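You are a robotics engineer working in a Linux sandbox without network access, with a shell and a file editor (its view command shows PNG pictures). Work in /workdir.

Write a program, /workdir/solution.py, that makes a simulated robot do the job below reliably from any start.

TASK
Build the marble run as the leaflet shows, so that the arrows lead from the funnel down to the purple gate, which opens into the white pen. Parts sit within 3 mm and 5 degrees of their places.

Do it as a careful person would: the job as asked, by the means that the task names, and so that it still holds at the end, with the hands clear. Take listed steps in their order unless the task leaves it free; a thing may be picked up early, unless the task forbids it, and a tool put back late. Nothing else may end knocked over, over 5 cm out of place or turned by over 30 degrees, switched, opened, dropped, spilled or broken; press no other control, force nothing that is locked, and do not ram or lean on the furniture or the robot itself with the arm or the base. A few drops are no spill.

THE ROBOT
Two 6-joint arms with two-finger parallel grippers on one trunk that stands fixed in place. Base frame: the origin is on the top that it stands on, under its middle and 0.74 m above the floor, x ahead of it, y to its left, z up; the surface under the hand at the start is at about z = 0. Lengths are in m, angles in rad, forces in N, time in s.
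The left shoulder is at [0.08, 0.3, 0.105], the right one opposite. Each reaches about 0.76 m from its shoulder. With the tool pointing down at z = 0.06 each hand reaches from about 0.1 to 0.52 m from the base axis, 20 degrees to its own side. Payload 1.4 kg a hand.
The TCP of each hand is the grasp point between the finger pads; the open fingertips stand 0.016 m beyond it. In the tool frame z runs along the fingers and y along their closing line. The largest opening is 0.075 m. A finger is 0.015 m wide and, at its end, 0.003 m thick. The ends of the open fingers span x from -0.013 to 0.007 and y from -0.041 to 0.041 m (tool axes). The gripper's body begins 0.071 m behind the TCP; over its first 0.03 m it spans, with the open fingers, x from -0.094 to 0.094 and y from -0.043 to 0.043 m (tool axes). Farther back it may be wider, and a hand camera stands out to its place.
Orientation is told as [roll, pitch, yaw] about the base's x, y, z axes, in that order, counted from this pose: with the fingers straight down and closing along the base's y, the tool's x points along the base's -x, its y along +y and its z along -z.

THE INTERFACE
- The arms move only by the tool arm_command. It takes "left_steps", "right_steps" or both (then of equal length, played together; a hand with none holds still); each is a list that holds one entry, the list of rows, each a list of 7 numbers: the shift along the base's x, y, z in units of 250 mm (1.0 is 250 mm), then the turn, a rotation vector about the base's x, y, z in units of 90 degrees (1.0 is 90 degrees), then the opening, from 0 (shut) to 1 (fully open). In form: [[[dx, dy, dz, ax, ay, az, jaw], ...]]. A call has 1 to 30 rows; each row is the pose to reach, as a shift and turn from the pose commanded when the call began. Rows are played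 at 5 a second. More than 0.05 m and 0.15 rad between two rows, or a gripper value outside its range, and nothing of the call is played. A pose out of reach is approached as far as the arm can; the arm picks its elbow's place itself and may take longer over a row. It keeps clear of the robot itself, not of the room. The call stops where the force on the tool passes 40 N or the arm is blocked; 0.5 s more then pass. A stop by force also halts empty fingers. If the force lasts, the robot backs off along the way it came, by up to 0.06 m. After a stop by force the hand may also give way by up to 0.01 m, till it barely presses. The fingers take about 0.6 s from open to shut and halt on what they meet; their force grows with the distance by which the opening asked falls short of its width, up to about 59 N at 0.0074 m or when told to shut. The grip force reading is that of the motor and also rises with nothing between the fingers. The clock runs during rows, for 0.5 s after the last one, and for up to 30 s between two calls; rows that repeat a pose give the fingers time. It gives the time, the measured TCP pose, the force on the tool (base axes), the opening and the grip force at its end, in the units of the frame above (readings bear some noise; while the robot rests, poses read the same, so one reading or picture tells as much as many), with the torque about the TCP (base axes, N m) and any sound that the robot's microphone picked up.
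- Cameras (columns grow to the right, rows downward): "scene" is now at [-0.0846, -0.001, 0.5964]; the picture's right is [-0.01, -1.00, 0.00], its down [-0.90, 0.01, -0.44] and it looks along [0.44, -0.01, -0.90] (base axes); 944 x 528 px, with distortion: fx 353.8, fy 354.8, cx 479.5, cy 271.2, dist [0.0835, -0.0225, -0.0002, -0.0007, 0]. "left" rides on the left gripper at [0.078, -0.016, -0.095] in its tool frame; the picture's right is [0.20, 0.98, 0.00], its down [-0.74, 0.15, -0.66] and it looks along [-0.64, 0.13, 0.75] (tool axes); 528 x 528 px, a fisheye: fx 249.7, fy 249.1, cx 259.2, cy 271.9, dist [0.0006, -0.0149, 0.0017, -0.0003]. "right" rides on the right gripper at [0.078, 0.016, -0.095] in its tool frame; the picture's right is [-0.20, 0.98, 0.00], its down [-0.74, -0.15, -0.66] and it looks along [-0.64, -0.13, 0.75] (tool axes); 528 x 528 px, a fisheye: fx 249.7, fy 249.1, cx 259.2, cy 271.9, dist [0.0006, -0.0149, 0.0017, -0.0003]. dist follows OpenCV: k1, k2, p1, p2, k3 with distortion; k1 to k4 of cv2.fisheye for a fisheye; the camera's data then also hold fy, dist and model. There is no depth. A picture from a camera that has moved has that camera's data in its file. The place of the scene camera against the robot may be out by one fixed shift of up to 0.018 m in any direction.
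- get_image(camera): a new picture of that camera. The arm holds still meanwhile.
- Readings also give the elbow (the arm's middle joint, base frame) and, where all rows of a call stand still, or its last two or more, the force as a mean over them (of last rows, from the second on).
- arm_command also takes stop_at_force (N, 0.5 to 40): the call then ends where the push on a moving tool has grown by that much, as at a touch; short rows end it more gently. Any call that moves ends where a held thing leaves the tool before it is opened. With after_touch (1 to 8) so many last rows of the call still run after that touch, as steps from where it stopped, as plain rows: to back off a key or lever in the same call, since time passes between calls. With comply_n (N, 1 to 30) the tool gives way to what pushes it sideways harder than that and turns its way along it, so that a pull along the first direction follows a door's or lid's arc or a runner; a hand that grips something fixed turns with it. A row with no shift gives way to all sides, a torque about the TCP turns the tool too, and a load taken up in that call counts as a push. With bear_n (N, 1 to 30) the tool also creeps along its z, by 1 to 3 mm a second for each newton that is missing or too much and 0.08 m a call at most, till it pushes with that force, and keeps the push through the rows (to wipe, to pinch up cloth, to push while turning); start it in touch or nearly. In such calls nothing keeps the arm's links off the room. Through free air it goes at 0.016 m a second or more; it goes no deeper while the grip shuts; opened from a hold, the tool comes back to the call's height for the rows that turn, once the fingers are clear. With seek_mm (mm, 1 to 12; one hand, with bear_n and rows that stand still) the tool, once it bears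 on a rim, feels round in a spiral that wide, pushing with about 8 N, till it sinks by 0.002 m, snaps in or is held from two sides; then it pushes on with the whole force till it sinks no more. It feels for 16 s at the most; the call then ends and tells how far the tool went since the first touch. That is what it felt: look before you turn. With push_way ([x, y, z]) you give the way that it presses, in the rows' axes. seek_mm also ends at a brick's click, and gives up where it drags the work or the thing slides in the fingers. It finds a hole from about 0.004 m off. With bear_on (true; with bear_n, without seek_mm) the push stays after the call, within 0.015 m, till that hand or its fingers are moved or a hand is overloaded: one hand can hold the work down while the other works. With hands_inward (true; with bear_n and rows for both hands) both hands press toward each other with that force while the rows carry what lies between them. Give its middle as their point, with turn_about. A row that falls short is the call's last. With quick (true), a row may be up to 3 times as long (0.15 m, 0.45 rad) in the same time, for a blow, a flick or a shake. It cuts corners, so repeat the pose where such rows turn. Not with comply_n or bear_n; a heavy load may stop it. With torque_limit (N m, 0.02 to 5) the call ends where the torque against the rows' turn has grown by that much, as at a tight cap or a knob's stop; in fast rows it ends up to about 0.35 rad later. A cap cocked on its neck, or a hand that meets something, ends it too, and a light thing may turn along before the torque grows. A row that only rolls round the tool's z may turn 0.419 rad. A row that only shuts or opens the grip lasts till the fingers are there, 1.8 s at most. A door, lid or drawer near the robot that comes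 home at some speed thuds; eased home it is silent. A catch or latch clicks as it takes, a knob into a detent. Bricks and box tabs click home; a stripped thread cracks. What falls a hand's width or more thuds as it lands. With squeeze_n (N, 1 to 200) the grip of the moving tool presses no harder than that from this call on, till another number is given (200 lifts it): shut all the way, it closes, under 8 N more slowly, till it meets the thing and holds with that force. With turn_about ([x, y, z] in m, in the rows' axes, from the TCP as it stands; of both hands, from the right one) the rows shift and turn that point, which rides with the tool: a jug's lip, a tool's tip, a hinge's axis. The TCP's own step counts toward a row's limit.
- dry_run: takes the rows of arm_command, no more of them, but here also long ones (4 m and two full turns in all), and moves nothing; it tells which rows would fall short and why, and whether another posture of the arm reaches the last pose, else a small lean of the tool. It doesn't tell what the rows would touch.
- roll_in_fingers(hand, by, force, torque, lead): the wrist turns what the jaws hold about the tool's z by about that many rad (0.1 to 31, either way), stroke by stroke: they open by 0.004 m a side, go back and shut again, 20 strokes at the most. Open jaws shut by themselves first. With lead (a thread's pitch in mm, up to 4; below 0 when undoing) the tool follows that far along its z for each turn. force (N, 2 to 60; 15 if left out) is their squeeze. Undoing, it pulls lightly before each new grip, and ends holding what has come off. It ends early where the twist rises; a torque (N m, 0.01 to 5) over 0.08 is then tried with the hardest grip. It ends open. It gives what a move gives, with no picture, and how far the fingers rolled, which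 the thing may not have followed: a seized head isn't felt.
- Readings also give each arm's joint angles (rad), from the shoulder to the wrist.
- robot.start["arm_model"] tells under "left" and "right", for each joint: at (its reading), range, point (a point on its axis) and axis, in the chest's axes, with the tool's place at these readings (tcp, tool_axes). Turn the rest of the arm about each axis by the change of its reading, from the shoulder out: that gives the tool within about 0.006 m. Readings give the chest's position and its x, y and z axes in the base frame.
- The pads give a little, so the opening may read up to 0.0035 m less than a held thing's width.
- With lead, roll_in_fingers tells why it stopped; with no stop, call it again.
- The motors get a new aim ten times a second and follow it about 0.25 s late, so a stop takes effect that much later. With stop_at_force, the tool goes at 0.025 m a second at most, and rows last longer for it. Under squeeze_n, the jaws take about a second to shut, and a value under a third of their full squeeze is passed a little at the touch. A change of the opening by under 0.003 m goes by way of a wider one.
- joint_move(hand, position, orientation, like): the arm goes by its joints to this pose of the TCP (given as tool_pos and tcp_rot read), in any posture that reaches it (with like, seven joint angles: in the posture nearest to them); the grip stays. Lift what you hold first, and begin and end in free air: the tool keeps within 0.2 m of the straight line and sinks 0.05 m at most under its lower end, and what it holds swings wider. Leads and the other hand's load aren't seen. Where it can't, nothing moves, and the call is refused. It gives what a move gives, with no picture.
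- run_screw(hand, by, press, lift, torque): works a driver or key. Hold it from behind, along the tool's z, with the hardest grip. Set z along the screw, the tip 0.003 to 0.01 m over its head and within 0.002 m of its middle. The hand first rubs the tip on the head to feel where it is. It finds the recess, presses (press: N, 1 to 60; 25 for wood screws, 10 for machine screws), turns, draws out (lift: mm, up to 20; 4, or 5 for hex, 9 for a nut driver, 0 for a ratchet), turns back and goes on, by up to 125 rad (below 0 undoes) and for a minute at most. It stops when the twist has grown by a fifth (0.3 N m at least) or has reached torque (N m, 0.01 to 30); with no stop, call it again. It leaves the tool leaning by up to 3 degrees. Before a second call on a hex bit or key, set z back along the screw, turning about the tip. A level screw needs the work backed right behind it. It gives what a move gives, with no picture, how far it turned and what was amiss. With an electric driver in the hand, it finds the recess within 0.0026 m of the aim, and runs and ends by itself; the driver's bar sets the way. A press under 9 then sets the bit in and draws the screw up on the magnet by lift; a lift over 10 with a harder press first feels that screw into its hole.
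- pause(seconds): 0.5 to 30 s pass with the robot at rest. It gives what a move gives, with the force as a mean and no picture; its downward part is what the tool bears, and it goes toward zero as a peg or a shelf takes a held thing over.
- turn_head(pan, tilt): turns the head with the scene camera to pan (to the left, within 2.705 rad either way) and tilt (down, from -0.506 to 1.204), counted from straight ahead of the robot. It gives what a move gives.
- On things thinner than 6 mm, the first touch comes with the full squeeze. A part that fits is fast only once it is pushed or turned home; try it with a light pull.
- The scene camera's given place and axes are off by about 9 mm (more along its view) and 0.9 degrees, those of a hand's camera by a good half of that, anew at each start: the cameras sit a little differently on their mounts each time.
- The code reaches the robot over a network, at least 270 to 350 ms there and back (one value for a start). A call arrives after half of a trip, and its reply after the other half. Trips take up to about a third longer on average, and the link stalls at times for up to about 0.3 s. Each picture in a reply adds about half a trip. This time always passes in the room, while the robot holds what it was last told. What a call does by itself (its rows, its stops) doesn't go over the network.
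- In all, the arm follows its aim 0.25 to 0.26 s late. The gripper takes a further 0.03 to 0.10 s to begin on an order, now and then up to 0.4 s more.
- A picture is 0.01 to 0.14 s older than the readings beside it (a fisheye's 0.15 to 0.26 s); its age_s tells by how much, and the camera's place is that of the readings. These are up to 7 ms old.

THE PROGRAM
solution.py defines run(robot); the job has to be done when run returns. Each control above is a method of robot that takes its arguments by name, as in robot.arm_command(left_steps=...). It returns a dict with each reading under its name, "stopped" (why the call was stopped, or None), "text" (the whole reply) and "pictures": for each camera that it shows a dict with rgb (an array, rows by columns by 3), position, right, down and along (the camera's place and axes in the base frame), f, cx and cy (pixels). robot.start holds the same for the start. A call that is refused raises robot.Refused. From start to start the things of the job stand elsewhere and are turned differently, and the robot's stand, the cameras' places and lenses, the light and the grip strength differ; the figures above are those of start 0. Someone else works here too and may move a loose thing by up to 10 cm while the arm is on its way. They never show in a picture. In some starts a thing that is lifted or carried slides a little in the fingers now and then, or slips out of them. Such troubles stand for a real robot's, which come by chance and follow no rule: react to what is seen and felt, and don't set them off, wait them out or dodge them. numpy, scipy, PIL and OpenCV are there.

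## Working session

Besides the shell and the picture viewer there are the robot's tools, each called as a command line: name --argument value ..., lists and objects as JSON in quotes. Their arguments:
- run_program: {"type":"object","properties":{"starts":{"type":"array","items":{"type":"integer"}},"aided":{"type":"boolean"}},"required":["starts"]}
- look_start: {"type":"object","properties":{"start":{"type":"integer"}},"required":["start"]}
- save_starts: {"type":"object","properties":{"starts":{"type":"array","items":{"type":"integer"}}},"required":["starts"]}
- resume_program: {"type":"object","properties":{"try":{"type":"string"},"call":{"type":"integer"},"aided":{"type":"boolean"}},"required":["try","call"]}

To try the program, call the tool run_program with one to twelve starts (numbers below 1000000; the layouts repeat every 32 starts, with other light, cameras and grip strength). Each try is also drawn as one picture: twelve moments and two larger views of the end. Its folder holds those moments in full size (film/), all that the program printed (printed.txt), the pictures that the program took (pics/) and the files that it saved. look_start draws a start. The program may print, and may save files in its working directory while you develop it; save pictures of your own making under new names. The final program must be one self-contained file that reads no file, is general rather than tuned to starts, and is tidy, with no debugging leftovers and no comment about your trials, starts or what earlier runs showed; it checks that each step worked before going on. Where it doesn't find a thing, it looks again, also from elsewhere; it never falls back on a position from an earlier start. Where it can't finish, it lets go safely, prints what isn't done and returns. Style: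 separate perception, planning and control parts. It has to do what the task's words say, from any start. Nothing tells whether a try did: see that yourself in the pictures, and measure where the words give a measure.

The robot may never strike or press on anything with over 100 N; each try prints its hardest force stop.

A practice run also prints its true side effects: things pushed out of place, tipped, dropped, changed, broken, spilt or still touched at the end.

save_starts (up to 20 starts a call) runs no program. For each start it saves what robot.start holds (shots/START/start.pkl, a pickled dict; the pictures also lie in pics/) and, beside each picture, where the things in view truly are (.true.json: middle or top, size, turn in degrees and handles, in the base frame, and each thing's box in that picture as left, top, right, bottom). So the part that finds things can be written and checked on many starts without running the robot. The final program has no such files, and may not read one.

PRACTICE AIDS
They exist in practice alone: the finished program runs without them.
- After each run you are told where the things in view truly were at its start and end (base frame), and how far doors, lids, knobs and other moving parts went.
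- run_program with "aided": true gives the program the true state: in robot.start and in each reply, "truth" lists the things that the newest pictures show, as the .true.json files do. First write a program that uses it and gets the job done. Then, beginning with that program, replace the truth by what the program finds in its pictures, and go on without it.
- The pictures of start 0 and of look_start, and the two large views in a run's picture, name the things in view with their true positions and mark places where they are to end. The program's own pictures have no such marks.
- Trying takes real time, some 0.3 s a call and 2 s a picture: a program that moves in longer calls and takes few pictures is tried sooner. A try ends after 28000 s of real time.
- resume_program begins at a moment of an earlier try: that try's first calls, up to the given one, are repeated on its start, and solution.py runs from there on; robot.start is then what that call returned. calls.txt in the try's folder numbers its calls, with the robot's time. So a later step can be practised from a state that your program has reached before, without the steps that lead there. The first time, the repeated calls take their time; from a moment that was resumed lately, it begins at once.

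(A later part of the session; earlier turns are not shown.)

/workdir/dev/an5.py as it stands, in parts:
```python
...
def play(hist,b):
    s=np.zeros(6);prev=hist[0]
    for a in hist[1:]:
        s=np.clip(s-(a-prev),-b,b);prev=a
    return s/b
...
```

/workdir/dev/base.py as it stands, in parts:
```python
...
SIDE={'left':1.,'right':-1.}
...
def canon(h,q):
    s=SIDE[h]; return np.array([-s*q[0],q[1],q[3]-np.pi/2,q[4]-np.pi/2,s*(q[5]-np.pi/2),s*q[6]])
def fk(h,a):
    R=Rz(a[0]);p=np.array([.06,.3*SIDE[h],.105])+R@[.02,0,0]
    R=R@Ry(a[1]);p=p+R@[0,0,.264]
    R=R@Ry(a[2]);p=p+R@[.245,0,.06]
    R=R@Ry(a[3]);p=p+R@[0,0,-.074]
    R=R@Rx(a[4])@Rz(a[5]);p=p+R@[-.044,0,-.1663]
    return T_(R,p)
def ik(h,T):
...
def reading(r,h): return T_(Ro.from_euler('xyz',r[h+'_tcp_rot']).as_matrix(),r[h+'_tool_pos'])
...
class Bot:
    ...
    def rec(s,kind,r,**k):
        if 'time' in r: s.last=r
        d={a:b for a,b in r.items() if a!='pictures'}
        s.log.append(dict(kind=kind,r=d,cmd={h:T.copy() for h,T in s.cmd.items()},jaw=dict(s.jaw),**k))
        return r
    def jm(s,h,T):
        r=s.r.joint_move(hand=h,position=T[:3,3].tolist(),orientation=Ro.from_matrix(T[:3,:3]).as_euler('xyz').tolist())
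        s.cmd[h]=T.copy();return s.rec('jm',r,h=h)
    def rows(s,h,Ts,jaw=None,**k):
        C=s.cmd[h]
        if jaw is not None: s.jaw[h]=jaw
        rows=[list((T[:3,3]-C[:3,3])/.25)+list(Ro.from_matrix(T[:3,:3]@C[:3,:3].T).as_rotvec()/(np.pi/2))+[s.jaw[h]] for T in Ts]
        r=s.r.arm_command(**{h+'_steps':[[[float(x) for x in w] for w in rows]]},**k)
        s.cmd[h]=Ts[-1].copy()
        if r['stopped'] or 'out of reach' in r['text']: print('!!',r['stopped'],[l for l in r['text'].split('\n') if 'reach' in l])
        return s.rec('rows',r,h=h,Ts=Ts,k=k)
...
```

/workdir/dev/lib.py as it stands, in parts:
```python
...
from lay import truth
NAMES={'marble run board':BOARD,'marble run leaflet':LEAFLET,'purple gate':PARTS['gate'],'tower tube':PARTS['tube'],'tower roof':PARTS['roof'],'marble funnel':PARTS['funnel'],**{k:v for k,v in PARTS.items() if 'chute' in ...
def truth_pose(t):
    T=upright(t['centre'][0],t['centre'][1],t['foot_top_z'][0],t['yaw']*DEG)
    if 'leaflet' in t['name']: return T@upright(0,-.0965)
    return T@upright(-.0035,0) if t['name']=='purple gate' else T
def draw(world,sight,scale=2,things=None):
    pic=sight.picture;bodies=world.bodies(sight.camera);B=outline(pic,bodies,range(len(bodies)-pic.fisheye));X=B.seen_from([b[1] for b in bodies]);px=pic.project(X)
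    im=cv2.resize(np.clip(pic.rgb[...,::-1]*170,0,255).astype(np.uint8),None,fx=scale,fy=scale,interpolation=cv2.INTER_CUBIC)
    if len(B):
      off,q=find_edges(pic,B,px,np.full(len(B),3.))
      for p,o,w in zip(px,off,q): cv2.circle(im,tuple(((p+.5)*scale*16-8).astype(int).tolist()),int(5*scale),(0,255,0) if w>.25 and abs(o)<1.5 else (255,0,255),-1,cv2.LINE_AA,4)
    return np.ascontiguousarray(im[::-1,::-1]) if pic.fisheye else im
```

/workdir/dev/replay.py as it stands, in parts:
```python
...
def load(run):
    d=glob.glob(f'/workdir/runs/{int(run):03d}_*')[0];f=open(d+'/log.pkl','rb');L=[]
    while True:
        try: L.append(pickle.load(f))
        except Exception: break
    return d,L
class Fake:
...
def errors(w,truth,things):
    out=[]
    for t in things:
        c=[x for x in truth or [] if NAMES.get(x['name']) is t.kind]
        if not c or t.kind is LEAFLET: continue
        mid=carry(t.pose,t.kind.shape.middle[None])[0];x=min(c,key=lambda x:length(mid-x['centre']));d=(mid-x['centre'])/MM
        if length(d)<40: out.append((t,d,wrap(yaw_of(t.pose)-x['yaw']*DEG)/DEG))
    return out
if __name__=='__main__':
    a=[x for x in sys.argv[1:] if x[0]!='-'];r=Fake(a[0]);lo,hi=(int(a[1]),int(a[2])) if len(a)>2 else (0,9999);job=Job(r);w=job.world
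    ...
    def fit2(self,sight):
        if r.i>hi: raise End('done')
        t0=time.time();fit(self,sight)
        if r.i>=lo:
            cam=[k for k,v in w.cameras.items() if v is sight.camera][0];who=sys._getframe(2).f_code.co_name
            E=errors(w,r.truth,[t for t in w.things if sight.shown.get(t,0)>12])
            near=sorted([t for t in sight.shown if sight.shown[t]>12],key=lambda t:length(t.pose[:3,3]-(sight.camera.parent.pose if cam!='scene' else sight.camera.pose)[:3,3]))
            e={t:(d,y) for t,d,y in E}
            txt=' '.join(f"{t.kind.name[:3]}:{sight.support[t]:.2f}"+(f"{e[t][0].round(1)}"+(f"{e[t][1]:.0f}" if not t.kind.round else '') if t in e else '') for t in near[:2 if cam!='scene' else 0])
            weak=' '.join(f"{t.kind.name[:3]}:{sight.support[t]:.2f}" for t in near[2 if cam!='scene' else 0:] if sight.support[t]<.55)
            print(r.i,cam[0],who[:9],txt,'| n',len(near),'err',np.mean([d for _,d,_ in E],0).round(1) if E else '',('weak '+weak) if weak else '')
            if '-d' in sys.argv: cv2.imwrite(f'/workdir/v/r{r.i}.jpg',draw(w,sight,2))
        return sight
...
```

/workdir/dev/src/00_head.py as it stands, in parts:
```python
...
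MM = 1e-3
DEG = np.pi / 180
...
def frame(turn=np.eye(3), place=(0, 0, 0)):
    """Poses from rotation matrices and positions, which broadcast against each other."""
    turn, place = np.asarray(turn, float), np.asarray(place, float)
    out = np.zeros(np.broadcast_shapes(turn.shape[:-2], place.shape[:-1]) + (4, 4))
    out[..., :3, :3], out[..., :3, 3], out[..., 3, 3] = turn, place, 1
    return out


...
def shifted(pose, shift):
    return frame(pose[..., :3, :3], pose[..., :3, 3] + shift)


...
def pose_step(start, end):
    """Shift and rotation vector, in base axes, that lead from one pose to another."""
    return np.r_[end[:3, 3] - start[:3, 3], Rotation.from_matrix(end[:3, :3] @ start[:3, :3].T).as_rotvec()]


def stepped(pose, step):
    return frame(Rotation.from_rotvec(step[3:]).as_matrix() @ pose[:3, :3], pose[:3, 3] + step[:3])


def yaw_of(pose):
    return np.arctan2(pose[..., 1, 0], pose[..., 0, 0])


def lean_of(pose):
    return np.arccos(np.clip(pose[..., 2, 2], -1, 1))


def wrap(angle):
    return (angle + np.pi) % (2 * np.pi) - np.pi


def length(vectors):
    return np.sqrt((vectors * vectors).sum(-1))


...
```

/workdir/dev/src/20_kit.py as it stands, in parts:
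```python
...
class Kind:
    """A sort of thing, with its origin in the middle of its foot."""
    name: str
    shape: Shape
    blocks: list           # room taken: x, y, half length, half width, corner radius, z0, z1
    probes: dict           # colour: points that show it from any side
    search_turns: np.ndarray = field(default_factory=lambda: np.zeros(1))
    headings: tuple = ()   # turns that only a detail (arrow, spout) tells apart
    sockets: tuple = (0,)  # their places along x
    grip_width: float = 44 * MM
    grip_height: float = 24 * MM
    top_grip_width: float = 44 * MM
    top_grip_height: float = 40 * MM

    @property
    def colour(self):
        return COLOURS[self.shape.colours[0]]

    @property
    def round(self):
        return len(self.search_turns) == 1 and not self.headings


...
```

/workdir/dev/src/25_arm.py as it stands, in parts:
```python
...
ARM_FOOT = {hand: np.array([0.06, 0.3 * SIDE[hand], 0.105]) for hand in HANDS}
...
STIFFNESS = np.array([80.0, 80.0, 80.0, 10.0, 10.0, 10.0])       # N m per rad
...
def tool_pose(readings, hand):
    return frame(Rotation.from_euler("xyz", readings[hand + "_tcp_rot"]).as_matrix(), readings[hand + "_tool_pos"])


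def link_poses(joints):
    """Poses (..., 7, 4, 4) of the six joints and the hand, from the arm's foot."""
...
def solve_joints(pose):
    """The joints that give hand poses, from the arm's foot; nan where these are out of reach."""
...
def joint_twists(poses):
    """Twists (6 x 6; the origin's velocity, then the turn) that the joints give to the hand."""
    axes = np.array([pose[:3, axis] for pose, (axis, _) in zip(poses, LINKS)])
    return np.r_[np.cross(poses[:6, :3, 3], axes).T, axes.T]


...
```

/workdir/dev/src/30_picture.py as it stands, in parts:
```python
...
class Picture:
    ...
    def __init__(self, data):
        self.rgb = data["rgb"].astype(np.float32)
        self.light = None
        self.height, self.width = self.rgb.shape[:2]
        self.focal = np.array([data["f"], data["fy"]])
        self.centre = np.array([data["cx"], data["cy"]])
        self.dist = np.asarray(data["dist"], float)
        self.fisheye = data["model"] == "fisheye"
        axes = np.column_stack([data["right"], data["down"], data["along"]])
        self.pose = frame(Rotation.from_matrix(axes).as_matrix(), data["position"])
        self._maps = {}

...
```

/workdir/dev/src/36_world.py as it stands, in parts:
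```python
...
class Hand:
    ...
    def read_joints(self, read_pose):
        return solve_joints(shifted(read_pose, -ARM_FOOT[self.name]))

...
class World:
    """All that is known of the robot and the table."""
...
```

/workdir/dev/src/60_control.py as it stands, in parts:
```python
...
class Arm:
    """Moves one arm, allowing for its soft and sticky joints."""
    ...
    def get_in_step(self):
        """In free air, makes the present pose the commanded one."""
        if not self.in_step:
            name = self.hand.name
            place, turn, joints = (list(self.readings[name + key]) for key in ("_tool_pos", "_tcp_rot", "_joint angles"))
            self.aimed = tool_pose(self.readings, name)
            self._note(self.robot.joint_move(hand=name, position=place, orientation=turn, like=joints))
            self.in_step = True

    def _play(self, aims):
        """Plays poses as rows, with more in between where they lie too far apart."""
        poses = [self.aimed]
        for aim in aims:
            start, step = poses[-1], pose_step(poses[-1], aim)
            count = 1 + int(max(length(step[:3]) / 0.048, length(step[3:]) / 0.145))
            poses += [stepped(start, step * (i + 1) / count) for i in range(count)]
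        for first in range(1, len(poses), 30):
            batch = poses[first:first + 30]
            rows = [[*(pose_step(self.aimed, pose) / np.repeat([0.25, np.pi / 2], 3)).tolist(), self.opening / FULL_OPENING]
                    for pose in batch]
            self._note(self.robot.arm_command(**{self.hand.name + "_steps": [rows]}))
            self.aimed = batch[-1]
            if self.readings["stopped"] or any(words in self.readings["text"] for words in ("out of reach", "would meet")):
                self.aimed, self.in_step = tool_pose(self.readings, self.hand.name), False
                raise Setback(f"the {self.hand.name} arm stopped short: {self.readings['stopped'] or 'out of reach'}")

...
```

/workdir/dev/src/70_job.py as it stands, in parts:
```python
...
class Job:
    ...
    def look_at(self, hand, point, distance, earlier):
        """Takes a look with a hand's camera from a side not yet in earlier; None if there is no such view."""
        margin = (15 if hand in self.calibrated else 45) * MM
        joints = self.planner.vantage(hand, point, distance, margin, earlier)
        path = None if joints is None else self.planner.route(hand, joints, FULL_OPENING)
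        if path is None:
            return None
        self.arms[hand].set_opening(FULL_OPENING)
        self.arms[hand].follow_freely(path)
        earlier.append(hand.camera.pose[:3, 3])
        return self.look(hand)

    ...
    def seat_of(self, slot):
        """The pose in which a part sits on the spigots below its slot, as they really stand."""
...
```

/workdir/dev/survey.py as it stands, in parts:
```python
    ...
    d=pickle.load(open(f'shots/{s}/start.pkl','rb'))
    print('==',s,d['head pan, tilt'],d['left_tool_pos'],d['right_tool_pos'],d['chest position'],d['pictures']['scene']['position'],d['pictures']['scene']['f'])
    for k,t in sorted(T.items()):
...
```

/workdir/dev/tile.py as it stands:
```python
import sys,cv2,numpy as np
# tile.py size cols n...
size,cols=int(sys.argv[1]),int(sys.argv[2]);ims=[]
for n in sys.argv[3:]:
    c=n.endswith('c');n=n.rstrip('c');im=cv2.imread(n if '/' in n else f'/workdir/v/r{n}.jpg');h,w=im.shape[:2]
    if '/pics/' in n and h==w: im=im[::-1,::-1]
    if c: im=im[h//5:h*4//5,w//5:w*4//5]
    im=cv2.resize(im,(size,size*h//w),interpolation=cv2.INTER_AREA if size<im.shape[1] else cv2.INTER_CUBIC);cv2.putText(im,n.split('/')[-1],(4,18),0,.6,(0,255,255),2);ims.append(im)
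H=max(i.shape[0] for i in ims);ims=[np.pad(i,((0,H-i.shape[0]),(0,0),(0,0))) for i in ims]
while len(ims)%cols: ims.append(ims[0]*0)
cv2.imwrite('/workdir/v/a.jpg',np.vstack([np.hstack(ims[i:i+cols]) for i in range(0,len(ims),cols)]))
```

```bash
cd /workdir/dev; cat > t2.py <<'E'
from replay import *
run,lo,hi=sys.argv[1],int(sys.argv[2]),int(sys.argv[3])
r=Fake(run);job=Job(r);w=job.world;play=Arm._play;cur={}
st=Job.seat
def seat(self,m): cur['m']=m;st(self,m);cur.clear()
Job.seat=seat
def p2(self,aims):
    play(self,aims)
    if r.i>hi: raise End
    if r.i>=lo:
        h=self.hand;o=self.readings;f=[sys._getframe(k).f_code.co_name for k in(1,2,3,4)];f=[x for x in f if x not in('follow','follow_freely')][:2]
        t=''
        if cur:
            m=cur['m'];S=job.seat_of(m.slot);P=m.thing.pose;t=f' rel{(P[:3,3]-S[:3,3])/MM} lean{lean_of(P)/DEG:.1f}'+('' if m.thing.kind.round else f' yaw{wrap(yaw_of(P)-yaw_of(S))/DEG:.1f}')
        print(r.i,h.name[0],'/'.join(f),len(aims),t,'F',np.round(o[h.name+'_force']),'lag',((h.read_joints(self.aimed)-h.joints)*1e3).round(),'w%.1f'%(h.width/MM),'CLICK' if 'click' in o['text'] else '',[l for l in o['text'].split('\n') if 'sound' in l or 'heard' in l] or '')
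Arm._play=p2
fit=World.fit
def fit2(self,s):
    fit(self,s)
    if r.i>=lo and cur:
        m=cur['m'];S=job.seat_of(m.slot);P=m.thing.pose;e=errors(w,r.truth,[m.thing,w.board])
        print(r.i,'  look',f'sup{s.support.get(m.thing,0):.2f} rel{(P[:3,3]-S[:3,3])/MM} lean{lean_of(P)/DEG:.1f}',[d.round(1).tolist() for _,d,_ in e],[x['foot_top_z'] for x in r.truth or [] if NAMES.get(x['name']) is m.thing.kind and length(x['centre'][:2]-P[:2,3])<.02][-3:])
        cv2.imwrite(f'/workdir/v/r{r.i}.jpg',draw(w,s,2))
    return s
World.fit=fit2
np.set_printoptions(precision=1)
try: job.run()
except BaseException as e: print(repr(e))
E
sed -i "s|d=glob.glob(f'/workdir/runs/{int(run):03d}_\*')\[0\]|a=str(run).split('_');d=glob.glob(f'/workdir/runs/{int(a[0]):03d}_'+('start'+a[1] if a[1:] else '*'))[0]|" replay.py; python3 t2.py 10_0 19 66
```

```text
19 r travel/park 16  F [ 0.  2. -2.] lag [ -8.   5. -21.  11.   8.   8.] w74.9  
21 r travel/take 11  F [ 1. -0.  1.] lag [  8.  11.   6. -11.  -4.  -5.] w74.9  
23 r reach/take 2  F [-2. -0. -2.] lag [  6.   2. -15.  -5.  -1.   7.] w74.9  
24 r reach/take 2  F [2. 1. 0.] lag [-5. -5.  7.  9. -3. -3.] w74.9  
25 r reach/take 5  F [-0.  1.  1.] lag [-12.   8.   7.  -8.  -1.  16.] w74.9  
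26 r reach/take 2  F [-1.  0. -0.] lag [-10.   5.  -3. -11.  -0.  11.] w74.9  
27 r reach/take 2  F [ 1. -2.  1.] lag [ 3. -8.  5. -2.  1.  1.] w74.9  
28 r reach/take 2  F [-0.  0. -2.] lag [ -4.  -9. -15.   7.   1.   4.] w74.9  
29 r set_opening/take 1  F [-0.  0.  1.] lag [ -4.  -9. -12.   5.   1.   4.] w42.3  
30 r take/advance 5  F [ 0.  0. -2.] lag [ -1.  -9. -13.   5.  -1.   3.] w42.3  
32 r travel/bring 12  rel[ 3.7 -4.3 38.8] lean0.9 F [-1. -1. -1.] lag [  8.  21. -27.  15.   5.   4.] w42.3  
33   look sup0.59 rel[ 3.8 -5.8 37.2] lean0.7 [[-6.3, 0.4, -0.4], [-5.6, 0.2, 0.0]] [[0.056, 0.107]]
34 r reach/seat 3  rel[-0.6 -0.9 12.4] lean0.8 F [2. 0. 1.] lag [  8.   6.  13. -10.   7.   2.] w42.3  
35 r reach/seat 2  rel[-0.8  0.1  9.6] lean0.8 F [ 1. -0. -1.] lag [  3. -25.  10.  -6.   4.   0.] w42.3  
36 r reach/seat 2  rel[ 2.1  0.8 22. ] lean0.4 F [ 0.  0. -2.] lag [  0. -29.   0.  -1.  -0.   0.] w42.3  
37 r reach/seat 2  rel[ 0.   0.8 20.6] lean0.3 F [6. 2. 1.] lag [  1. -26.  19. -13.   1.  -0.] w42.3  
38   look sup0.59 rel[ 0.4  1.1 19.6] lean0.1 [[-6.4, 0.2, 0.0], [-5.6, 0.2, 0.0]] [[0.038, 0.09]]
39 r reach/seat 2  rel[-0.9 -0.4 17.6] lean0.1 F [3. 2. 0.] lag [ -2. -25.  18. -17.  -3.   0.] w42.3  
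40 r reach/seat 2  rel[ 2.6  1.7 17.9] lean0.5 F [-5. -2. -2.] lag [  0.   2.   9. -13.  -3.  -1.] w42.3  
41 r reach/seat 2  rel[-1.7 -0.9 13.1] lean0.4 F [ 4.  4. -0.] lag [  1. -24.   2.   8.  -4.  -4.] w42.3  
42 r reach/seat 2  rel[-3.5 -1.9 12.9] lean0.9 F [-4. -2. -1.] lag [ 3.  3. -6.  8. -4. -7.] w42.3  
43   look sup0.58 rel[-2.7 -0.9 13.4] lean0.8 [[-6.2, 0.3, -0.2], [-5.6, 0.2, -0.0]] [[0.032, 0.084]]
44 r reach/seat 2  rel[ 1.6  0.8 18.4] lean0.4 F [-1. -0. -2.] lag [ -1. -26.   1. -14.  -1.  -1.] w42.3  
45 r reach/seat 2  rel[ 1.5  0.9 20.7] lean0.7 F [ 4.  2. -1.] lag [ -2. -18.   3.   1.   3.  -0.] w42.3  
46 r reach/seat 2  rel[-1.4 -0.7 19.5] lean0.0 F [-2. -2. -2.] lag [-1. 10.  1.  3.  3.  1.] w42.3  
47 r reach/seat 2  rel[-1.4 -0.4 15.1] lean0.5 F [-4. -3. -2.] lag [ -1.   6.   1. -18.  -0.  -4.] w42.3  
48   look sup0.56 rel[-0.6  0.2 15.2] lean0.5 [[-6.2, 0.3, -0.4], [-5.6, 0.2, -0.0]] [[0.034, 0.086]]
49 r seat/seat 4  rel[ 2.9  2.5 11.4] lean0.9 F [5. 3. 4.] lag [  1. -17.  25. -29.   0.   3.] w42.3  
50 r seat/seat 2  rel[ 0.3  1.3 11.5] lean0.2 F [-1. -2. -2.] lag [  2.   6. -19.  12.   2.  -1.] w42.3  
51   look sup0.60 rel[ 1.5  1.4 11.2] lean0.2 [[-6.3, 0.4, -0.4], [-5.7, 0.2, -0.0]] [[0.03, 0.082]]
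52 r reach/seat 2  rel[-1.8 -0.8 15.4] lean0.5 F [4. 2. 0.] lag [  3. -19.  -3.  -1.  -1.   3.] w42.3  
53 r reach/seat 2  rel[ 1.1  0.8 16.6] lean0.2 F [ 1. -0. -2.] lag [  4. -22.  -2. -13.  -3.   1.] w42.3  
54 r reach/seat 2  rel[ 0.3  0.7 18.4] lean0.3 F [ 3.  2. -0.] lag [  2. -19.  -1.   0.  -4.  -5.] w42.3  
55 r reach/seat 2  rel[-0.7 -0.3 17.5] lean0.1 F [-2. -1.  0.] lag [-1.  7. -1. -3. -3. -2.] w42.3  
56   look sup0.56 rel[ 0.   0.4 17.7] lean0.1 [[-5.8, 0.4, 0.1], [-5.7, 0.1, -0.0]] [[0.036, 0.088]]
57 r seat/seat 5  rel[ 3.1  2.2 11.6] lean0.9 F [4. 2. 3.] lag [ -1. -16.  24. -23.   5.   4.] w42.3  
58 r seat/seat 2  rel[ 2.3  1.7 13.9] lean0.8 F [-4. -3. -2.] lag [  1.   9. -17.   7.   0.  -0.] w42.3  
59   look sup0.57 rel[ 3.1  2.3 14. ] lean0.7 [[-6.0, 0.2, -0.6], [-5.7, 0.1, -0.0]] [[0.033, 0.084]]
60 r reach/seat 2  rel[ 1.6  1.4 18.7] lean0.6 F [-0.  1. -1.] lag [ -3. -16.  -2.   4.   7.   6.] w42.3  
61 r reach/seat 2  rel[-0.7  0.6 18.1] lean0.1 F [-1. -1. -1.] lag [-4.  9. -0.  2.  6.  4.] w42.3  
62 r reach/seat 2  rel[ 0.2  0.5 17.4] lean0.1 F [-4. -1. -1.] lag [ -4.   9.   3. -13.  -5.  -4.] w42.3  
63 r reach/seat 2  rel[-0.3 -0.  17.8] lean0.0 F [ 2.  1. -1.] lag [ -2. -13.   2.  -7.  -4.  -2.] w42.3  
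64   look sup0.57 rel[ 0.4  0.8 17.5] lean0.0 [[-6.4, -0.2, -0.0], [-5.7, 0.1, -0.0]] [[0.036, 0.088]]
65 r reach/seat 2  rel[ 0.5  1.6 17.1] lean0.3 F [-2. -0. -2.] lag [ -4. -14.   4. -10.   1.   2.] w42.3  
66 r reach/seat 2  rel[ 0.7 -0.3 17. ] lean0.3 F [3. 1. 1.] lag [ -5. -14.   3.   5.  -1.  -5.] w42.3  
End()
```

```bash
cd /workdir/dev; cat > t3.py <<'E'
from replay import *
def track(run):
    d,L=load(run);aim={};out=[];prev={}
    for i,(n,k,o) in enumerate(L):
        if n=='joint_move': aim[k['hand']]=frame(Rotation.from_euler('xyz',k['orientation']).as_matrix(),k['position'])
        if n=='arm_command':
            h='left' if 'left_steps' in k else 'right';rows=np.array(k[h+'_steps'][0]);P=np.array([stepped(aim[h],r[:6]*np.repeat([.25,np.pi/2],3)) for r in rows])
            J=lambda P:solve_joints(shifted(P,-ARM_FOOT[h]))
            out.append(dict(i=i,h=h,a0=J(aim[h]),A=J(P),q0=J(tool_pose(last,h)),q=J(tool_pose(o,h)),dt=o['time']-last['time'],w=o[h+'_grip_width'],o=o));aim[h]=P[-1]
        if 'time' in o and 'left_tool_pos' in o: last=o
    return out
if __name__=='__main__':
  T=track(sys.argv[1]);np.set_printoptions(precision=0,linewidth=200)
  for j in(1,2,3):
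    print('joint',j);S=[t for t in T if int(sys.argv[2])<=t['i']<=int(sys.argv[3])]
    for name,f in(('call',lambda t:t['i']/1e3),('dAim',lambda t:t['A'][-1,j]-t['a0'][j]),('dQ',lambda t:t['q'][j]-t['q0'][j]),('lag',lambda t:t['A'][-1,j]-t['q'][j])):
        print(name.ljust(5),' '.join('%4.0f'%(1e3*f(t)) for t in S))
  print([(round(t['dt'],1),len(t['A'])) for t in S][:12])
  d,L=load(sys.argv[1]);print([[(x['tilt'],x['size']) for x in L[i][2]['truth'] if x['name']=='tower tube' and x['centre'][2]>.04] for i in(31,33,38,64)])
E
python3 t3.py 10_0 32 75; python3 tile.py 800 2 33c 64c
```

```text
joint 1
call    32   34   35   36   37   39   40   41   42   44   45   46   47   49   50   52   53   54   55   57   58   60   61   62   63   65   66   67   68   70   71   72   73   75
dAim   907    4  -31  -15   -4    1   33  -31   27  -26   -2   29    7  -30   24  -27   -1   -2   28  -27   25  -27   27    2  -25    1   -1   24  -23    1   23  -19   -1    0
dQ     877   20   -0  -11   -7   -1    7   -5    0    3   -9    1   11   -7    2   -1    1   -5    2   -4   -0   -2    2    2   -4    2   -2    2   -1   -3    5   -1   -2    1
lag     21    6  -25  -29  -26  -25    2  -24    3  -26  -18   10    6  -17    6  -19  -22  -19    7  -16    9  -16    9    9  -13  -14  -14    8  -14  -10    7  -11  -10  -11
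joint 2
call    32   34   35   36   37   39   40   41   42   44   45   46   47   49   50   52   53   54   55   57   58   60   61   62   63   65   66   67   68   70   71   72   73   75
dAim  -1168  103    8  -40   37    9  -19   18   -9  -16    9    1   -2   54  -49   -1   -3    2    0   56  -50   -2    2    2    3   -0    2   -7    6    1   -7    2    6   56
dQ    -1155   63   11  -31   19   10  -10   26   -1  -24    7    3   -3   29   -4  -17   -4    1   -0   32   -9  -16   -1   -1    3   -3    4   -4   -1    7  -11   -0    3   57
lag    -27   13   10    0   19   18    9    2   -6    1    3    1    1   25  -19   -3   -2   -1   -1   24  -17   -2   -0    3    2    4    3   -1    6    0    4    6    9    8
joint 3
call    32   34   35   36   37   39   40   41   42   44   45   46   47   49   50   52   53   54   55   57   58   60   61   62   63   65   66   67   68   70   71   72   73   75
dAim   324  -87   -8   26  -22   -9   -4   17    9  -21   11   11  -22  -57   55   15  -21   17    2  -67   43   16    7  -17    7   -8   15    3  -16    3    8   -0   -7  -54
dQ     314  -62  -12   21   -9   -5   -7   -4    8    1   -4   10   -1  -46   14   28   -9    4    5  -47   13   19    9   -2    1   -4   -0    9   -9   -5   15   -0   -4  -54
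lag     15  -10   -6   -1  -13  -17  -13    8    8  -14    1    3  -18  -29   12   -1  -13    0   -3  -23    7    4    2  -13   -7  -10    5   -0   -8    0   -8   -7  -10  -11
[(4.0, 12), (2.1, 3), (1.2, 2), (1.2, 2), (1.2, 2), (1.9, 2), (1.2, 2), (1.2, 2), (1.2, 2), (1.9, 2), (1.2, 2), (1.3, 2)]
[[(0, [0.044, 0.044, 0.049])], [(2, [0.044, 0.044, 0.049])], [(3, [0.044, 0.044, 0.049])], [(3, [0.044, 0.044, 0.049])]]
```

View /workdir/v/a.jpg

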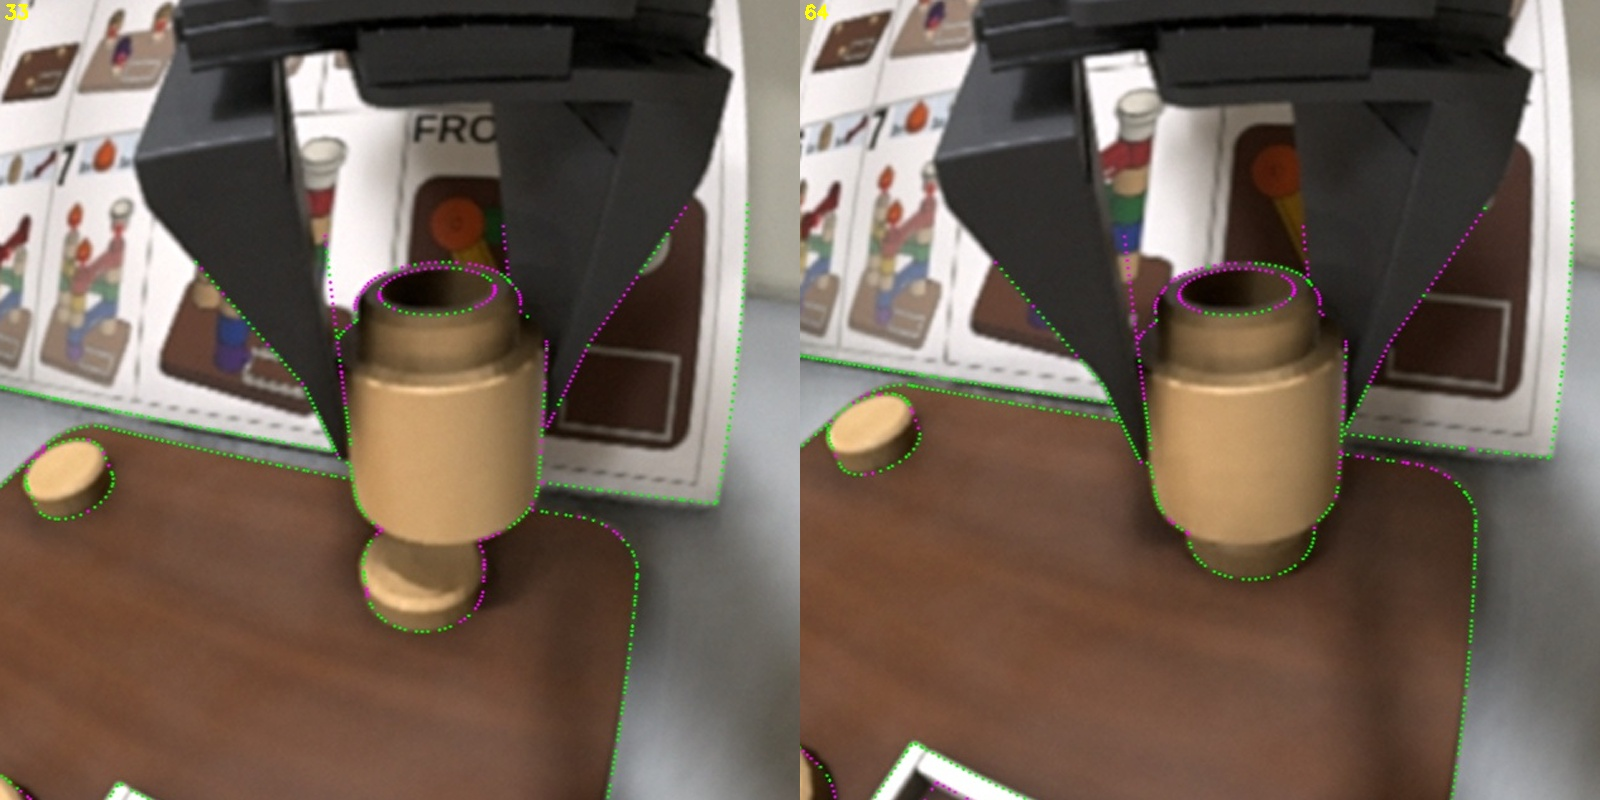

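```bash
cd /workdir/dev; cat > t4.py <<'E'
from t3 import *
T=track(sys.argv[1]);np.set_printoptions(precision=0,linewidth=200,formatter={'float':lambda x:'%4.0f'%x})
for t in T:
  if int(sys.argv[2])<=t['i']<=int(sys.argv[3]):
    h=t['h'];o=t['o'];L=link_poses(t['q']);F=np.array(o[h+'_force']);M=np.array(o[h+'_ft_torque'])
    lagF=-(joint_twists(L).T@np.r_[F,M+np.cross(L[-1,:3,3],F)])/STIFFNESS;lag=t['A'][-1]-t['q']
    hid=lagF-lag;c=pose_step(link_poses(t['A'][-1])[-1],link_poses(t['A'][-1]+hid)[-1])
    print(t['i'],'dQ',(t['q']-t['q0'])*1e3,'lagF',lagF*1e3,'hid',hid*1e3,'cart',np.round(c[:3]*1e3,1).tolist(),np.round(c[3:]*1e3).tolist())
print(np.round(t['q'],2).tolist())
E
python3 t4.py 10_0 30 62
```

```text
30 dQ [  -0  -62 -176  237    0    0] lagF [  -1   -6   -6    6   -2    5] hid [   0    3    8    1   -1    3] cart [-2.4, -0.3, -3.0] [-2.0, 11.0, 2.0]
32 dQ [ 501  877 -1155  314   24   31] lagF [   2   -5   -6  -35    8    1] hid [  -6  -26   20  -51    3   -3] cart [8.3, 2.6, 8.2] [33.0, -46.0, -8.0]
34 dQ [  11   20   63  -62    9    0] lagF [   5    8    9   38   13   -4] hid [  -3    2   -4   48    6   -6] cart [-9.1, -5.9, -0.5] [-18.0, 43.0, -7.0]
35 dQ [  -2   -0   11  -12    5    2] lagF [   5   -4   -1   16   14   -4] hid [   2   20  -11   21   10   -4] cart [-4.5, 0.5, -6.9] [-7.0, 32.0, 1.0]
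36 dQ [   1  -11  -31   21   -7   -3] lagF [  -1  -12   -6   11   -5    1] hid [  -1   17   -6   12   -4    1] cart [-1.0, -2.0, -6.7] [-16.0, 17.0, -1.0]
37 dQ [  -0   -7   19   -9    8    2] lagF [   7    6   20  149   18   -6] hid [   5   33    1  162   17   -6] cart [-37.8, -16.9, -16.6] [-88.0, 176.0, 3.0]
39 dQ [  -5   -1   10   -5    0    1] lagF [  -3    4   12   89  -13    3] hid [  -1   29   -6  106  -10    3] cart [-20.5, -15.1, -13.4] [-76.0, 104.0, -1.0]
40 dQ [   3    7  -10   -7   -2   -1] lagF [  -5  -13  -22 -142  -10   -1] hid [  -5  -15  -32 -128   -7    0] cart [34.4, 16.6, 23.8] [85.0, -153.0, -7.0]
41 dQ [   2   -5   26   -4   -0    0] lagF [  -5    1   15  137  -16    1] hid [  -6   25   13  129  -12    5] cart [-27.8, -22.8, -16.1] [-99.0, 136.0, -3.0]
42 dQ [  -1    0   -1    8    2    1] lagF [  -0   -8  -16 -101   -1   -1] hid [  -3  -11  -10 -109    2    6] cart [25.2, 14.0, 12.6] [68.0, -110.0, 3.0]
44 dQ [  -2    3  -24    1   -6   -3] lagF [  -3  -14  -11  -35   -8    2] hid [  -2   12  -12  -22   -7    4] cart [7.8, 2.1, -0.9] [6.0, -23.0, -1.0]
45 dQ [  -1   -9    7   -4    2   -1] lagF [   5   -2   10  109   13   -2] hid [   7   16    8  108   10   -2] cart [-26.9, -10.8, -11.3] [-60.0, 117.0, 8.0]
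46 dQ [  -1    1    3   10    3    6] lagF [   1  -12  -14  -70    6   -3] hid [   2  -22  -15  -72    3   -3] cart [17.4, 12.7, 17.3] [60.0, -91.0, 0.0]
47 dQ [   3   11   -3   -1   -2   -8] lagF [   2  -14  -23 -140    5   -2] hid [   2  -20  -24 -122    5    2] cart [28.7, 20.1, 22.9] [90.0, -139.0, 7.0]
49 dQ [   2   -7   29  -46    1    2] lagF [   3   23   29  145    5    4] hid [   3   39    4  175    5    1] cart [-39.9, -22.2, -20.6] [-111.0, 188.0, 4.0]
50 dQ [   1    2   -4   14   -0   -1] lagF [   5  -12  -12  -54   18   -7] hid [   3  -17    7  -65   16   -6] cart [10.1, 11.5, 8.9] [54.0, -55.0, 3.0]
52 dQ [  -0   -1  -17   28   -2    1] lagF [   3    3   14  116    7   -3] hid [   0   22   17  117    8   -6] cart [-29.3, -16.1, -16.2] [-75.0, 138.0, -4.0]
53 dQ [  -0    1   -4   -9    1    4] lagF [   4   -9   -4   11    6    3] hid [  -0   12   -2   24   10    2] cart [-5.7, -1.8, -6.0] [-11.0, 34.0, 5.0]
54 dQ [   1   -5    1    4   -1   -3] lagF [  -1   -0   10   95  -10   -0] hid [  -3   18   12   94   -6    4] cart [-20.8, -16.2, -13.4] [-71.0, 102.0, -1.0]
55 dQ [  -1    2   -0    5   -2   -3] lagF [  -0    0   -6  -55    1   -6] hid [   1   -7   -5  -52    4   -4] cart [11.3, 8.4, 6.8] [38.0, -52.0, -2.0]
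57 dQ [  -1   -4   32  -47    1    2] lagF [   2   17   23  120   10   -0] hid [   3   33   -0  143    5   -4] cart [-32.1, -17.2, -17.2] [-87.0, 153.0, -0.0]
58 dQ [   2   -0   -9   13   -0   -1] lagF [   2  -13  -20 -111    3   -3] hid [   1  -22   -3 -118    2   -3] cart [24.6, 16.4, 17.8] [78.0, -120.0, -1.0]
60 dQ [  -2   -2  -16   19   -0   -0] lagF [  -5   -6   -3   10  -14    6] hid [  -2    9   -0    6  -21    0] cart [1.0, -4.8, -4.5] [-25.0, 2.0, -9.0]
61 dQ [  -2    2   -1    9    6    6] lagF [   1   -5   -7  -35    4    1] hid [   5  -15   -7  -37   -1   -3] cart [8.3, 7.5, 10.1] [30.0, -50.0, 1.0]
62 dQ [  -1    2   -1   -2   -0   -1] lagF [  -8   -6  -15 -103  -21    5] hid [  -3  -15  -18  -90  -16    9] cart [24.8, 9.3, 16.4] [47.0, -114.0, -0.0]
[0.55, 0.74, -0.54, -0.51, 0.02, 0.02]
```

```bash
cd /workdir; cat > solution.py <<'E'
import sys,time; sys.path.insert(0,'/workdir/dev')
from base import *
def run(robot):
    b=Bot(robot);out=[]
    try: go(b,out)
    finally: pickle.dump(out,open('out.pkl','wb'))
def go(b,out):
    h='right';b.cmd={k:reading(b.last,k) for k in SIDE};b.jm(h,reading(b.last,h))
    def note(tag): out.append((tag,b.last['time'],ik(h,b.cmd[h]),ik(h,reading(b.last,h)),b.last[h+'_joint angles']))
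    def wait(tag,n):
        for _ in range(n): b.rec('p',b.r.pause(seconds=.5));note(tag)
    a=np.array([0.,.66,-.56,-.45,0,0])
    b.go(h,fk(h,PARK:=[0,-.5,-.35,-.25,0,0]));b.go(h,fk(h,a));note('arrive');wait('arrive',5)
    for name,v in(('j1',[0,1,0,0,0,0]),('j2',[0,0,1,0,0,0]),('j3',[0,0,0,1,0,0]),('weak',[0,1,-2,1,0,0]),('j045',[1,0,0,0,1,1])):
        v=np.array(v)*1e-3
        for k in(5,10,15,20,25,20,15,10,5,0,-5,-10,-15,-20,-25): b.rows(h,[fk(h,a+k*v)]);note(name)
        for k in(25,-25,0): b.rows(h,[fk(h,a+k*v)]);note(name+'step');wait(name+'step',3)
E
```

```text
(no output)
```

run_program --starts '[0]' --aided true

```text
start 0: the program ran to its end; ended at 165 s after 143 calls; force stops 0; side effects: none; picture: runs/011_start0/film.png
truly, at the start (base frame, m): marble run board middle [0.409, 0.011, 0.016], turned -90.0 degrees; purple gate middle [0.108, -0.06, 0.025], turned 97.0 degrees; blue chute middle [0.23, -0.31, 0.025], turned -85.0 degrees; green chute middle [0.481, 0.296, 0.025], turned -90.0 degrees; yellow chute middle [0.427, -0.27, 0.025], turned -99.0 degrees; red chute middle [0.369, 0.327, 0.025], turned -83.0 degrees; tower tube middle [0.252, 0.074, 0.025], turned -151.0 degrees; tower tube middle [0.232, 0.314, 0.025], turned -108.0 degrees; tower tube middle [0.3, 0.188, 0.025], turned -142.0 degrees; tower tube middle [0.281, 0.525, 0.025], turned -119.0 degrees; tower tube middle [0.333, -0.289, 0.025], turned 19.0 degrees; tower tube middle [0.584, -0.241, 0.025], turned 7.0 degrees; marble funnel middle [0.368, -0.533, 0.021], turned 22.0 degrees; tower roof middle [0.424, 0.513, 0.021], turned 10.0 degrees; tower roof middle [0.309, -0.374, 0.021], turned -176.0 degrees; marble middle [0.629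, -0.33, 0.012], turned -90.0 degrees
truly, at the end (base frame, m): marble run board middle [0.409, 0.011, 0.016], turned -90.0 degrees; purple gate middle [0.108, -0.06, 0.025], turned 97.0 degrees; blue chute middle [0.23, -0.31, 0.025], turned -85.0 degrees; green chute middle [0.481, 0.296, 0.025], turned -90.0 degrees; yellow chute middle [0.427, -0.27, 0.025], turned -99.0 degrees; red chute middle [0.369, 0.327, 0.025], turned -83.0 degrees; tower tube middle [0.252, 0.074, 0.025], turned -151.0 degrees; tower tube middle [0.232, 0.314, 0.025], turned -108.0 degrees; tower tube middle [0.3, 0.188, 0.025], turned -142.0 degrees; tower tube middle [0.281, 0.525, 0.025], turned -119.0 degrees; tower tube middle [0.333, -0.289, 0.025], turned 19.0 degrees; tower tube middle [0.584, -0.241, 0.025], turned 7.0 degrees; marble funnel middle [0.368, -0.533, 0.021], turned 22.0 degrees; tower roof middle [0.424, 0.513, 0.021], turned 10.0 degrees; tower roof middle [0.309, -0.374, 0.021], turned -176.0 degrees; marble middle [0.629, -0.33, 0.012], turned -90.0 degrees
```

```bash
cd /workdir; python3 - <<'E'
import pickle,numpy as np,glob,itertools
O=pickle.load(open(sorted(glob.glob('runs/*/out.pkl'))[-1],'rb'));a=np.array([0.,.66,-.56,-.45,0,0])
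for tag,g in itertools.groupby(O,key=lambda o:o[0]):
    g=list(g);print(tag,round(g[0][1],1),round(g[-1][1],1))
    for j in {'arri':range(6),'j1':[1,2],'j1st':[1],'j2':[2,1],'j2st':[2],'j3':[3],'j3st':[3],'weak':[1,2,3],'j045':[0,4,5]}[tag[:4]]:
        print(' aim',j,' '.join('%5.0f'%((o[2]-a)[j]*1e3) for o in g)) if j in(0,1) or tag[0:2] in('j2','j3') and tag[1]==str(j) else 0
        print(' q  ',j,' '.join('%5.1f'%((o[3]-a)[j]*1e3) for o in g))
E
```

```text
arrive 6.2 12.7
 aim 0     0     0     0     0     0     0
 q   0  -1.6  -2.2  -2.0  -2.0  -2.0  -2.0
 aim 1     0     0     0     0     0     0
 q   1 -15.8 -15.8 -15.2 -14.7 -17.2 -16.7
 q   2  20.5  20.5  19.1  18.3  22.3  21.5
 q   3  -3.7  -3.7  -2.9  -2.6  -6.1  -5.8
 q   4   3.9   3.7   3.7   3.7   3.7   3.7
 q   5  -0.4  -0.7  -0.9  -0.9  -0.9  -0.9
j1 13.9 28.1
 aim 1     5    10    15    20    25    20    15    10     5    -0    -5   -10   -15   -20   -25
 q   1 -15.6  -9.4  -4.9  -0.1   9.5  10.8  10.4   9.9  11.0  10.4  10.5   7.7   6.9  -0.8  -4.6
 q   2  19.7  16.3  15.5  17.3  16.9   7.7   3.1  -3.7  -5.0  -3.5  -4.6  -1.3  -0.4  -0.7  -3.1
j1step 29.2 43.2
 aim 1    25    25    25    25   -25   -25   -25   -25    -0    -0    -0    -0
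 q   1   6.7  10.4  10.4  10.4  -7.4  -7.5  -7.4  -7.3  -9.4  -8.6  -8.1  -8.1
j2 44.2 58.7
 aim 2     5    10    15    20    25    20    15    10     5     0    -5   -10   -15   -20   -25
 q   2  19.2  15.7  14.0  17.2  22.7  23.7  18.1  11.2   7.6  -0.5 -12.2 -12.4 -12.7 -16.8 -16.1
 aim 1    -0    -0    -0     0    -0     0    -0    -0    -0    -0     0    -0     0    -0    -0
 q   1 -10.6  -9.7  -7.9  -7.6  -9.1  -9.2  -7.2  -4.4  -5.3  -5.1  -3.5  -2.4  -2.6  -3.3  -3.2
j2step 59.7 73.7
 aim 2    25    25    25    25   -25   -25   -25   -25     0     0     0     0
 q   2  23.5  25.8  25.8  27.2  -6.0  -9.1  -9.1 -10.6   5.9   4.1   4.1   3.2
j3 74.7 89.1
 aim 3     5    10    15    20    25    20    15    10     5    -0    -5   -10   -15   -20   -25
 q   3   0.7  11.1  12.7  19.5  20.5  20.4  18.0  17.0  18.2   4.0   4.8   1.9 -10.8 -11.7 -20.1
j3step 90.1 104.0
 aim 3    25    25    25    25   -25   -25   -25   -25    -0    -0    -0    -0
 q   3  14.7  14.4  14.4  18.4 -19.0 -22.6 -22.6 -18.9 -14.9 -15.3 -15.7 -12.1
weak 105.0 119.4
 aim 1     5    10    15    20    25    20    15    10     5    -0    -5   -10   -15   -20   -25
 q   1  -4.1  -3.4  -1.2   6.3   7.0   4.4   4.3   5.0   3.6   3.4   2.2   2.8   0.7  -5.6 -10.4
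 q   2   8.0   2.5 -11.5 -28.3 -29.8 -26.0 -25.5 -25.4 -18.6  -3.0   7.3  11.1  23.2  36.4  46.2
 q   3 -11.9  -5.1  -0.3   9.0   9.8   6.6   6.1   7.4   7.1   2.6  -0.5  -2.9  -8.9 -13.8 -20.8
weakstep 120.4 134.3
 aim 1    25    25    25    25   -25   -25   -25   -25    -0    -0    -0    -0
 q   1  -1.8   2.5   2.5   3.0 -12.2  -9.4  -9.4  -9.9 -10.3 -10.3  -9.7  -9.7
 q   2 -22.5 -21.6 -21.6 -22.6  62.8  60.0  59.5  60.4  34.3  31.9  30.5  30.0
 q   3   4.3   4.2   4.2   4.5 -28.7 -26.6 -26.2 -26.5 -21.0 -20.6 -19.8 -19.4
j045 135.3 149.5
 aim 0     5    10    15    20    25    20    15    10     5     0    -5   -10   -15   -20   -25
 q   0   1.2   7.7  11.0  15.2  19.8  18.4  15.7  13.6   9.1   5.1  -0.5  -4.0 -12.6 -15.8 -21.2
 q   4   4.0   3.2   9.8  13.7  21.9  20.5  20.0  14.7  13.8   5.0   0.9  -7.1  -7.2 -14.3 -18.5
 q   5   2.6   3.1   7.5  10.1  16.1  17.5  16.3  15.4  13.1   5.5   2.4  -5.7  -6.0 -14.3 -17.7
j045step 150.7 164.6
 aim 0    25    25    25    25   -25   -25   -25   -25     0     0     0     0
 q   0  19.9  21.8  21.8  22.0 -17.3 -18.4 -18.4 -18.4  -5.7  -5.5  -5.0  -5.3
 q   4  18.4  21.1  21.1  21.0 -21.9 -21.5 -21.5 -21.5  -6.9  -7.0  -7.1  -5.4
 q   5  17.0  18.9  18.9  18.7 -21.3 -20.2 -20.2 -20.2  -7.8  -8.0  -8.4  -6.3
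```

```bash
cd /workdir; python3 - <<'E'
import pickle,numpy as np,glob,itertools,sys
sys.path.insert(0,'dev');from base import *
O=pickle.load(open(sorted(glob.glob('runs/*/out.pkl'))[-1],'rb'));a=np.array([0.,.66,-.56,-.45,0,0])
D=np.array([canon('right',np.array(o[4]))-o[3] for o in O]);print('joint reading - IK of pose',D.mean(0).round(4),D.std(0).round(4))
for tag,g in itertools.groupby(O,key=lambda o:o[0]):
    g=list(g);print(tag)
    if tag[:4]=='j045':continue
    for j in (1,2,3):
        print(' q  ',j,' '.join('%4.0f'%((canon('right',np.array(o[4]))-a)[j]*1e3) for o in g))
E
```

```text
joint reading - IK of pose [ 0.0001 -0.0002  0.0002 -0.     -0.0009 -0.0006] [0.0007 0.0011 0.0019 0.0015 0.001  0.0008]
arrive
 q   1  -16  -16  -16  -16  -16  -16
 q   2   22   20   20   20   20   20
 q   3   -6   -4   -4   -4   -4   -4
j1
 q   1  -16   -9   -6    0   10   10   10   10    8   10    8    8    8    0   -6
 q   2   20   15   15   15   15    8    3   -4   -2   -2   -2   -2   -2   -2   -4
 q   3   -6   -4   -2   -4   -4    0    1    5   -2    0    0   -2    1    0    1
j1step
 q   1    7   10   10   10   -9   -9   -9   -9   -9   -9   -9   -9
 q   2    0    0    0    0    5    5    5    5   17   17   17   17
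 q   3    0    0    0    0    0    0    0    0   -9   -7   -7   -7
j2
 q   1   -9   -9   -7   -9   -7   -7   -6   -6   -6   -6   -4   -2   -4   -2   -4
 q   2   17   14   14   19   20   20   15   12    7    0  -13  -13  -13  -16  -18
 q   3   -7    0    0   -2   -2   -2    3    1    3    5    8    8    1    3    0
j2step
 q   1   -4   -4   -4   -4   -4   -4   -4   -4   -4   -4   -4   -4
 q   2   24   24   24   26   -6   -9   -9   -9    7    5    5    3
 q   3    0    0    0    0    0    0    0    0    0    3    3    3
j3
 q   1   -4   -4   -4   -4   -4   -4   -4   -4   -4   -4   -4   -4   -4   -2   -4
 q   2    5    3    3    1    3    3    0    0    0    0    0    0    0    0    1
 q   3    3   12   12   20   19   20   19   19   19    3    3    3  -13  -13  -20
j3step
 q   1   -4   -4   -4   -4   -4   -4   -4   -4   -4   -4   -4   -4
 q   2    1    1    1    1    3    3    3    3    7    7    7    7
 q   3   15   15   15   15  -20  -21  -21  -21  -16  -16  -16  -16
weak
 q   1   -4   -4   -2    5    5    5    5    5    5    3    3    3    1   -6  -11
 q   2    7    1  -13  -27  -27  -27  -27  -25  -18   -4    7   12   24   36   47
 q   3  -11   -4    0    6    6    6    6    6    6    3    0   -4   -9  -14  -21
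weakstep
 q   1   -2    3    5    5  -11  -11  -11  -11   -9  -11  -11  -11
 q   2  -23  -25  -25  -25   61   61   62   62   33   31   31   31
 q   3    5    5    5    5  -28  -28  -28  -28  -21  -20  -20  -20
j045
j045step
```

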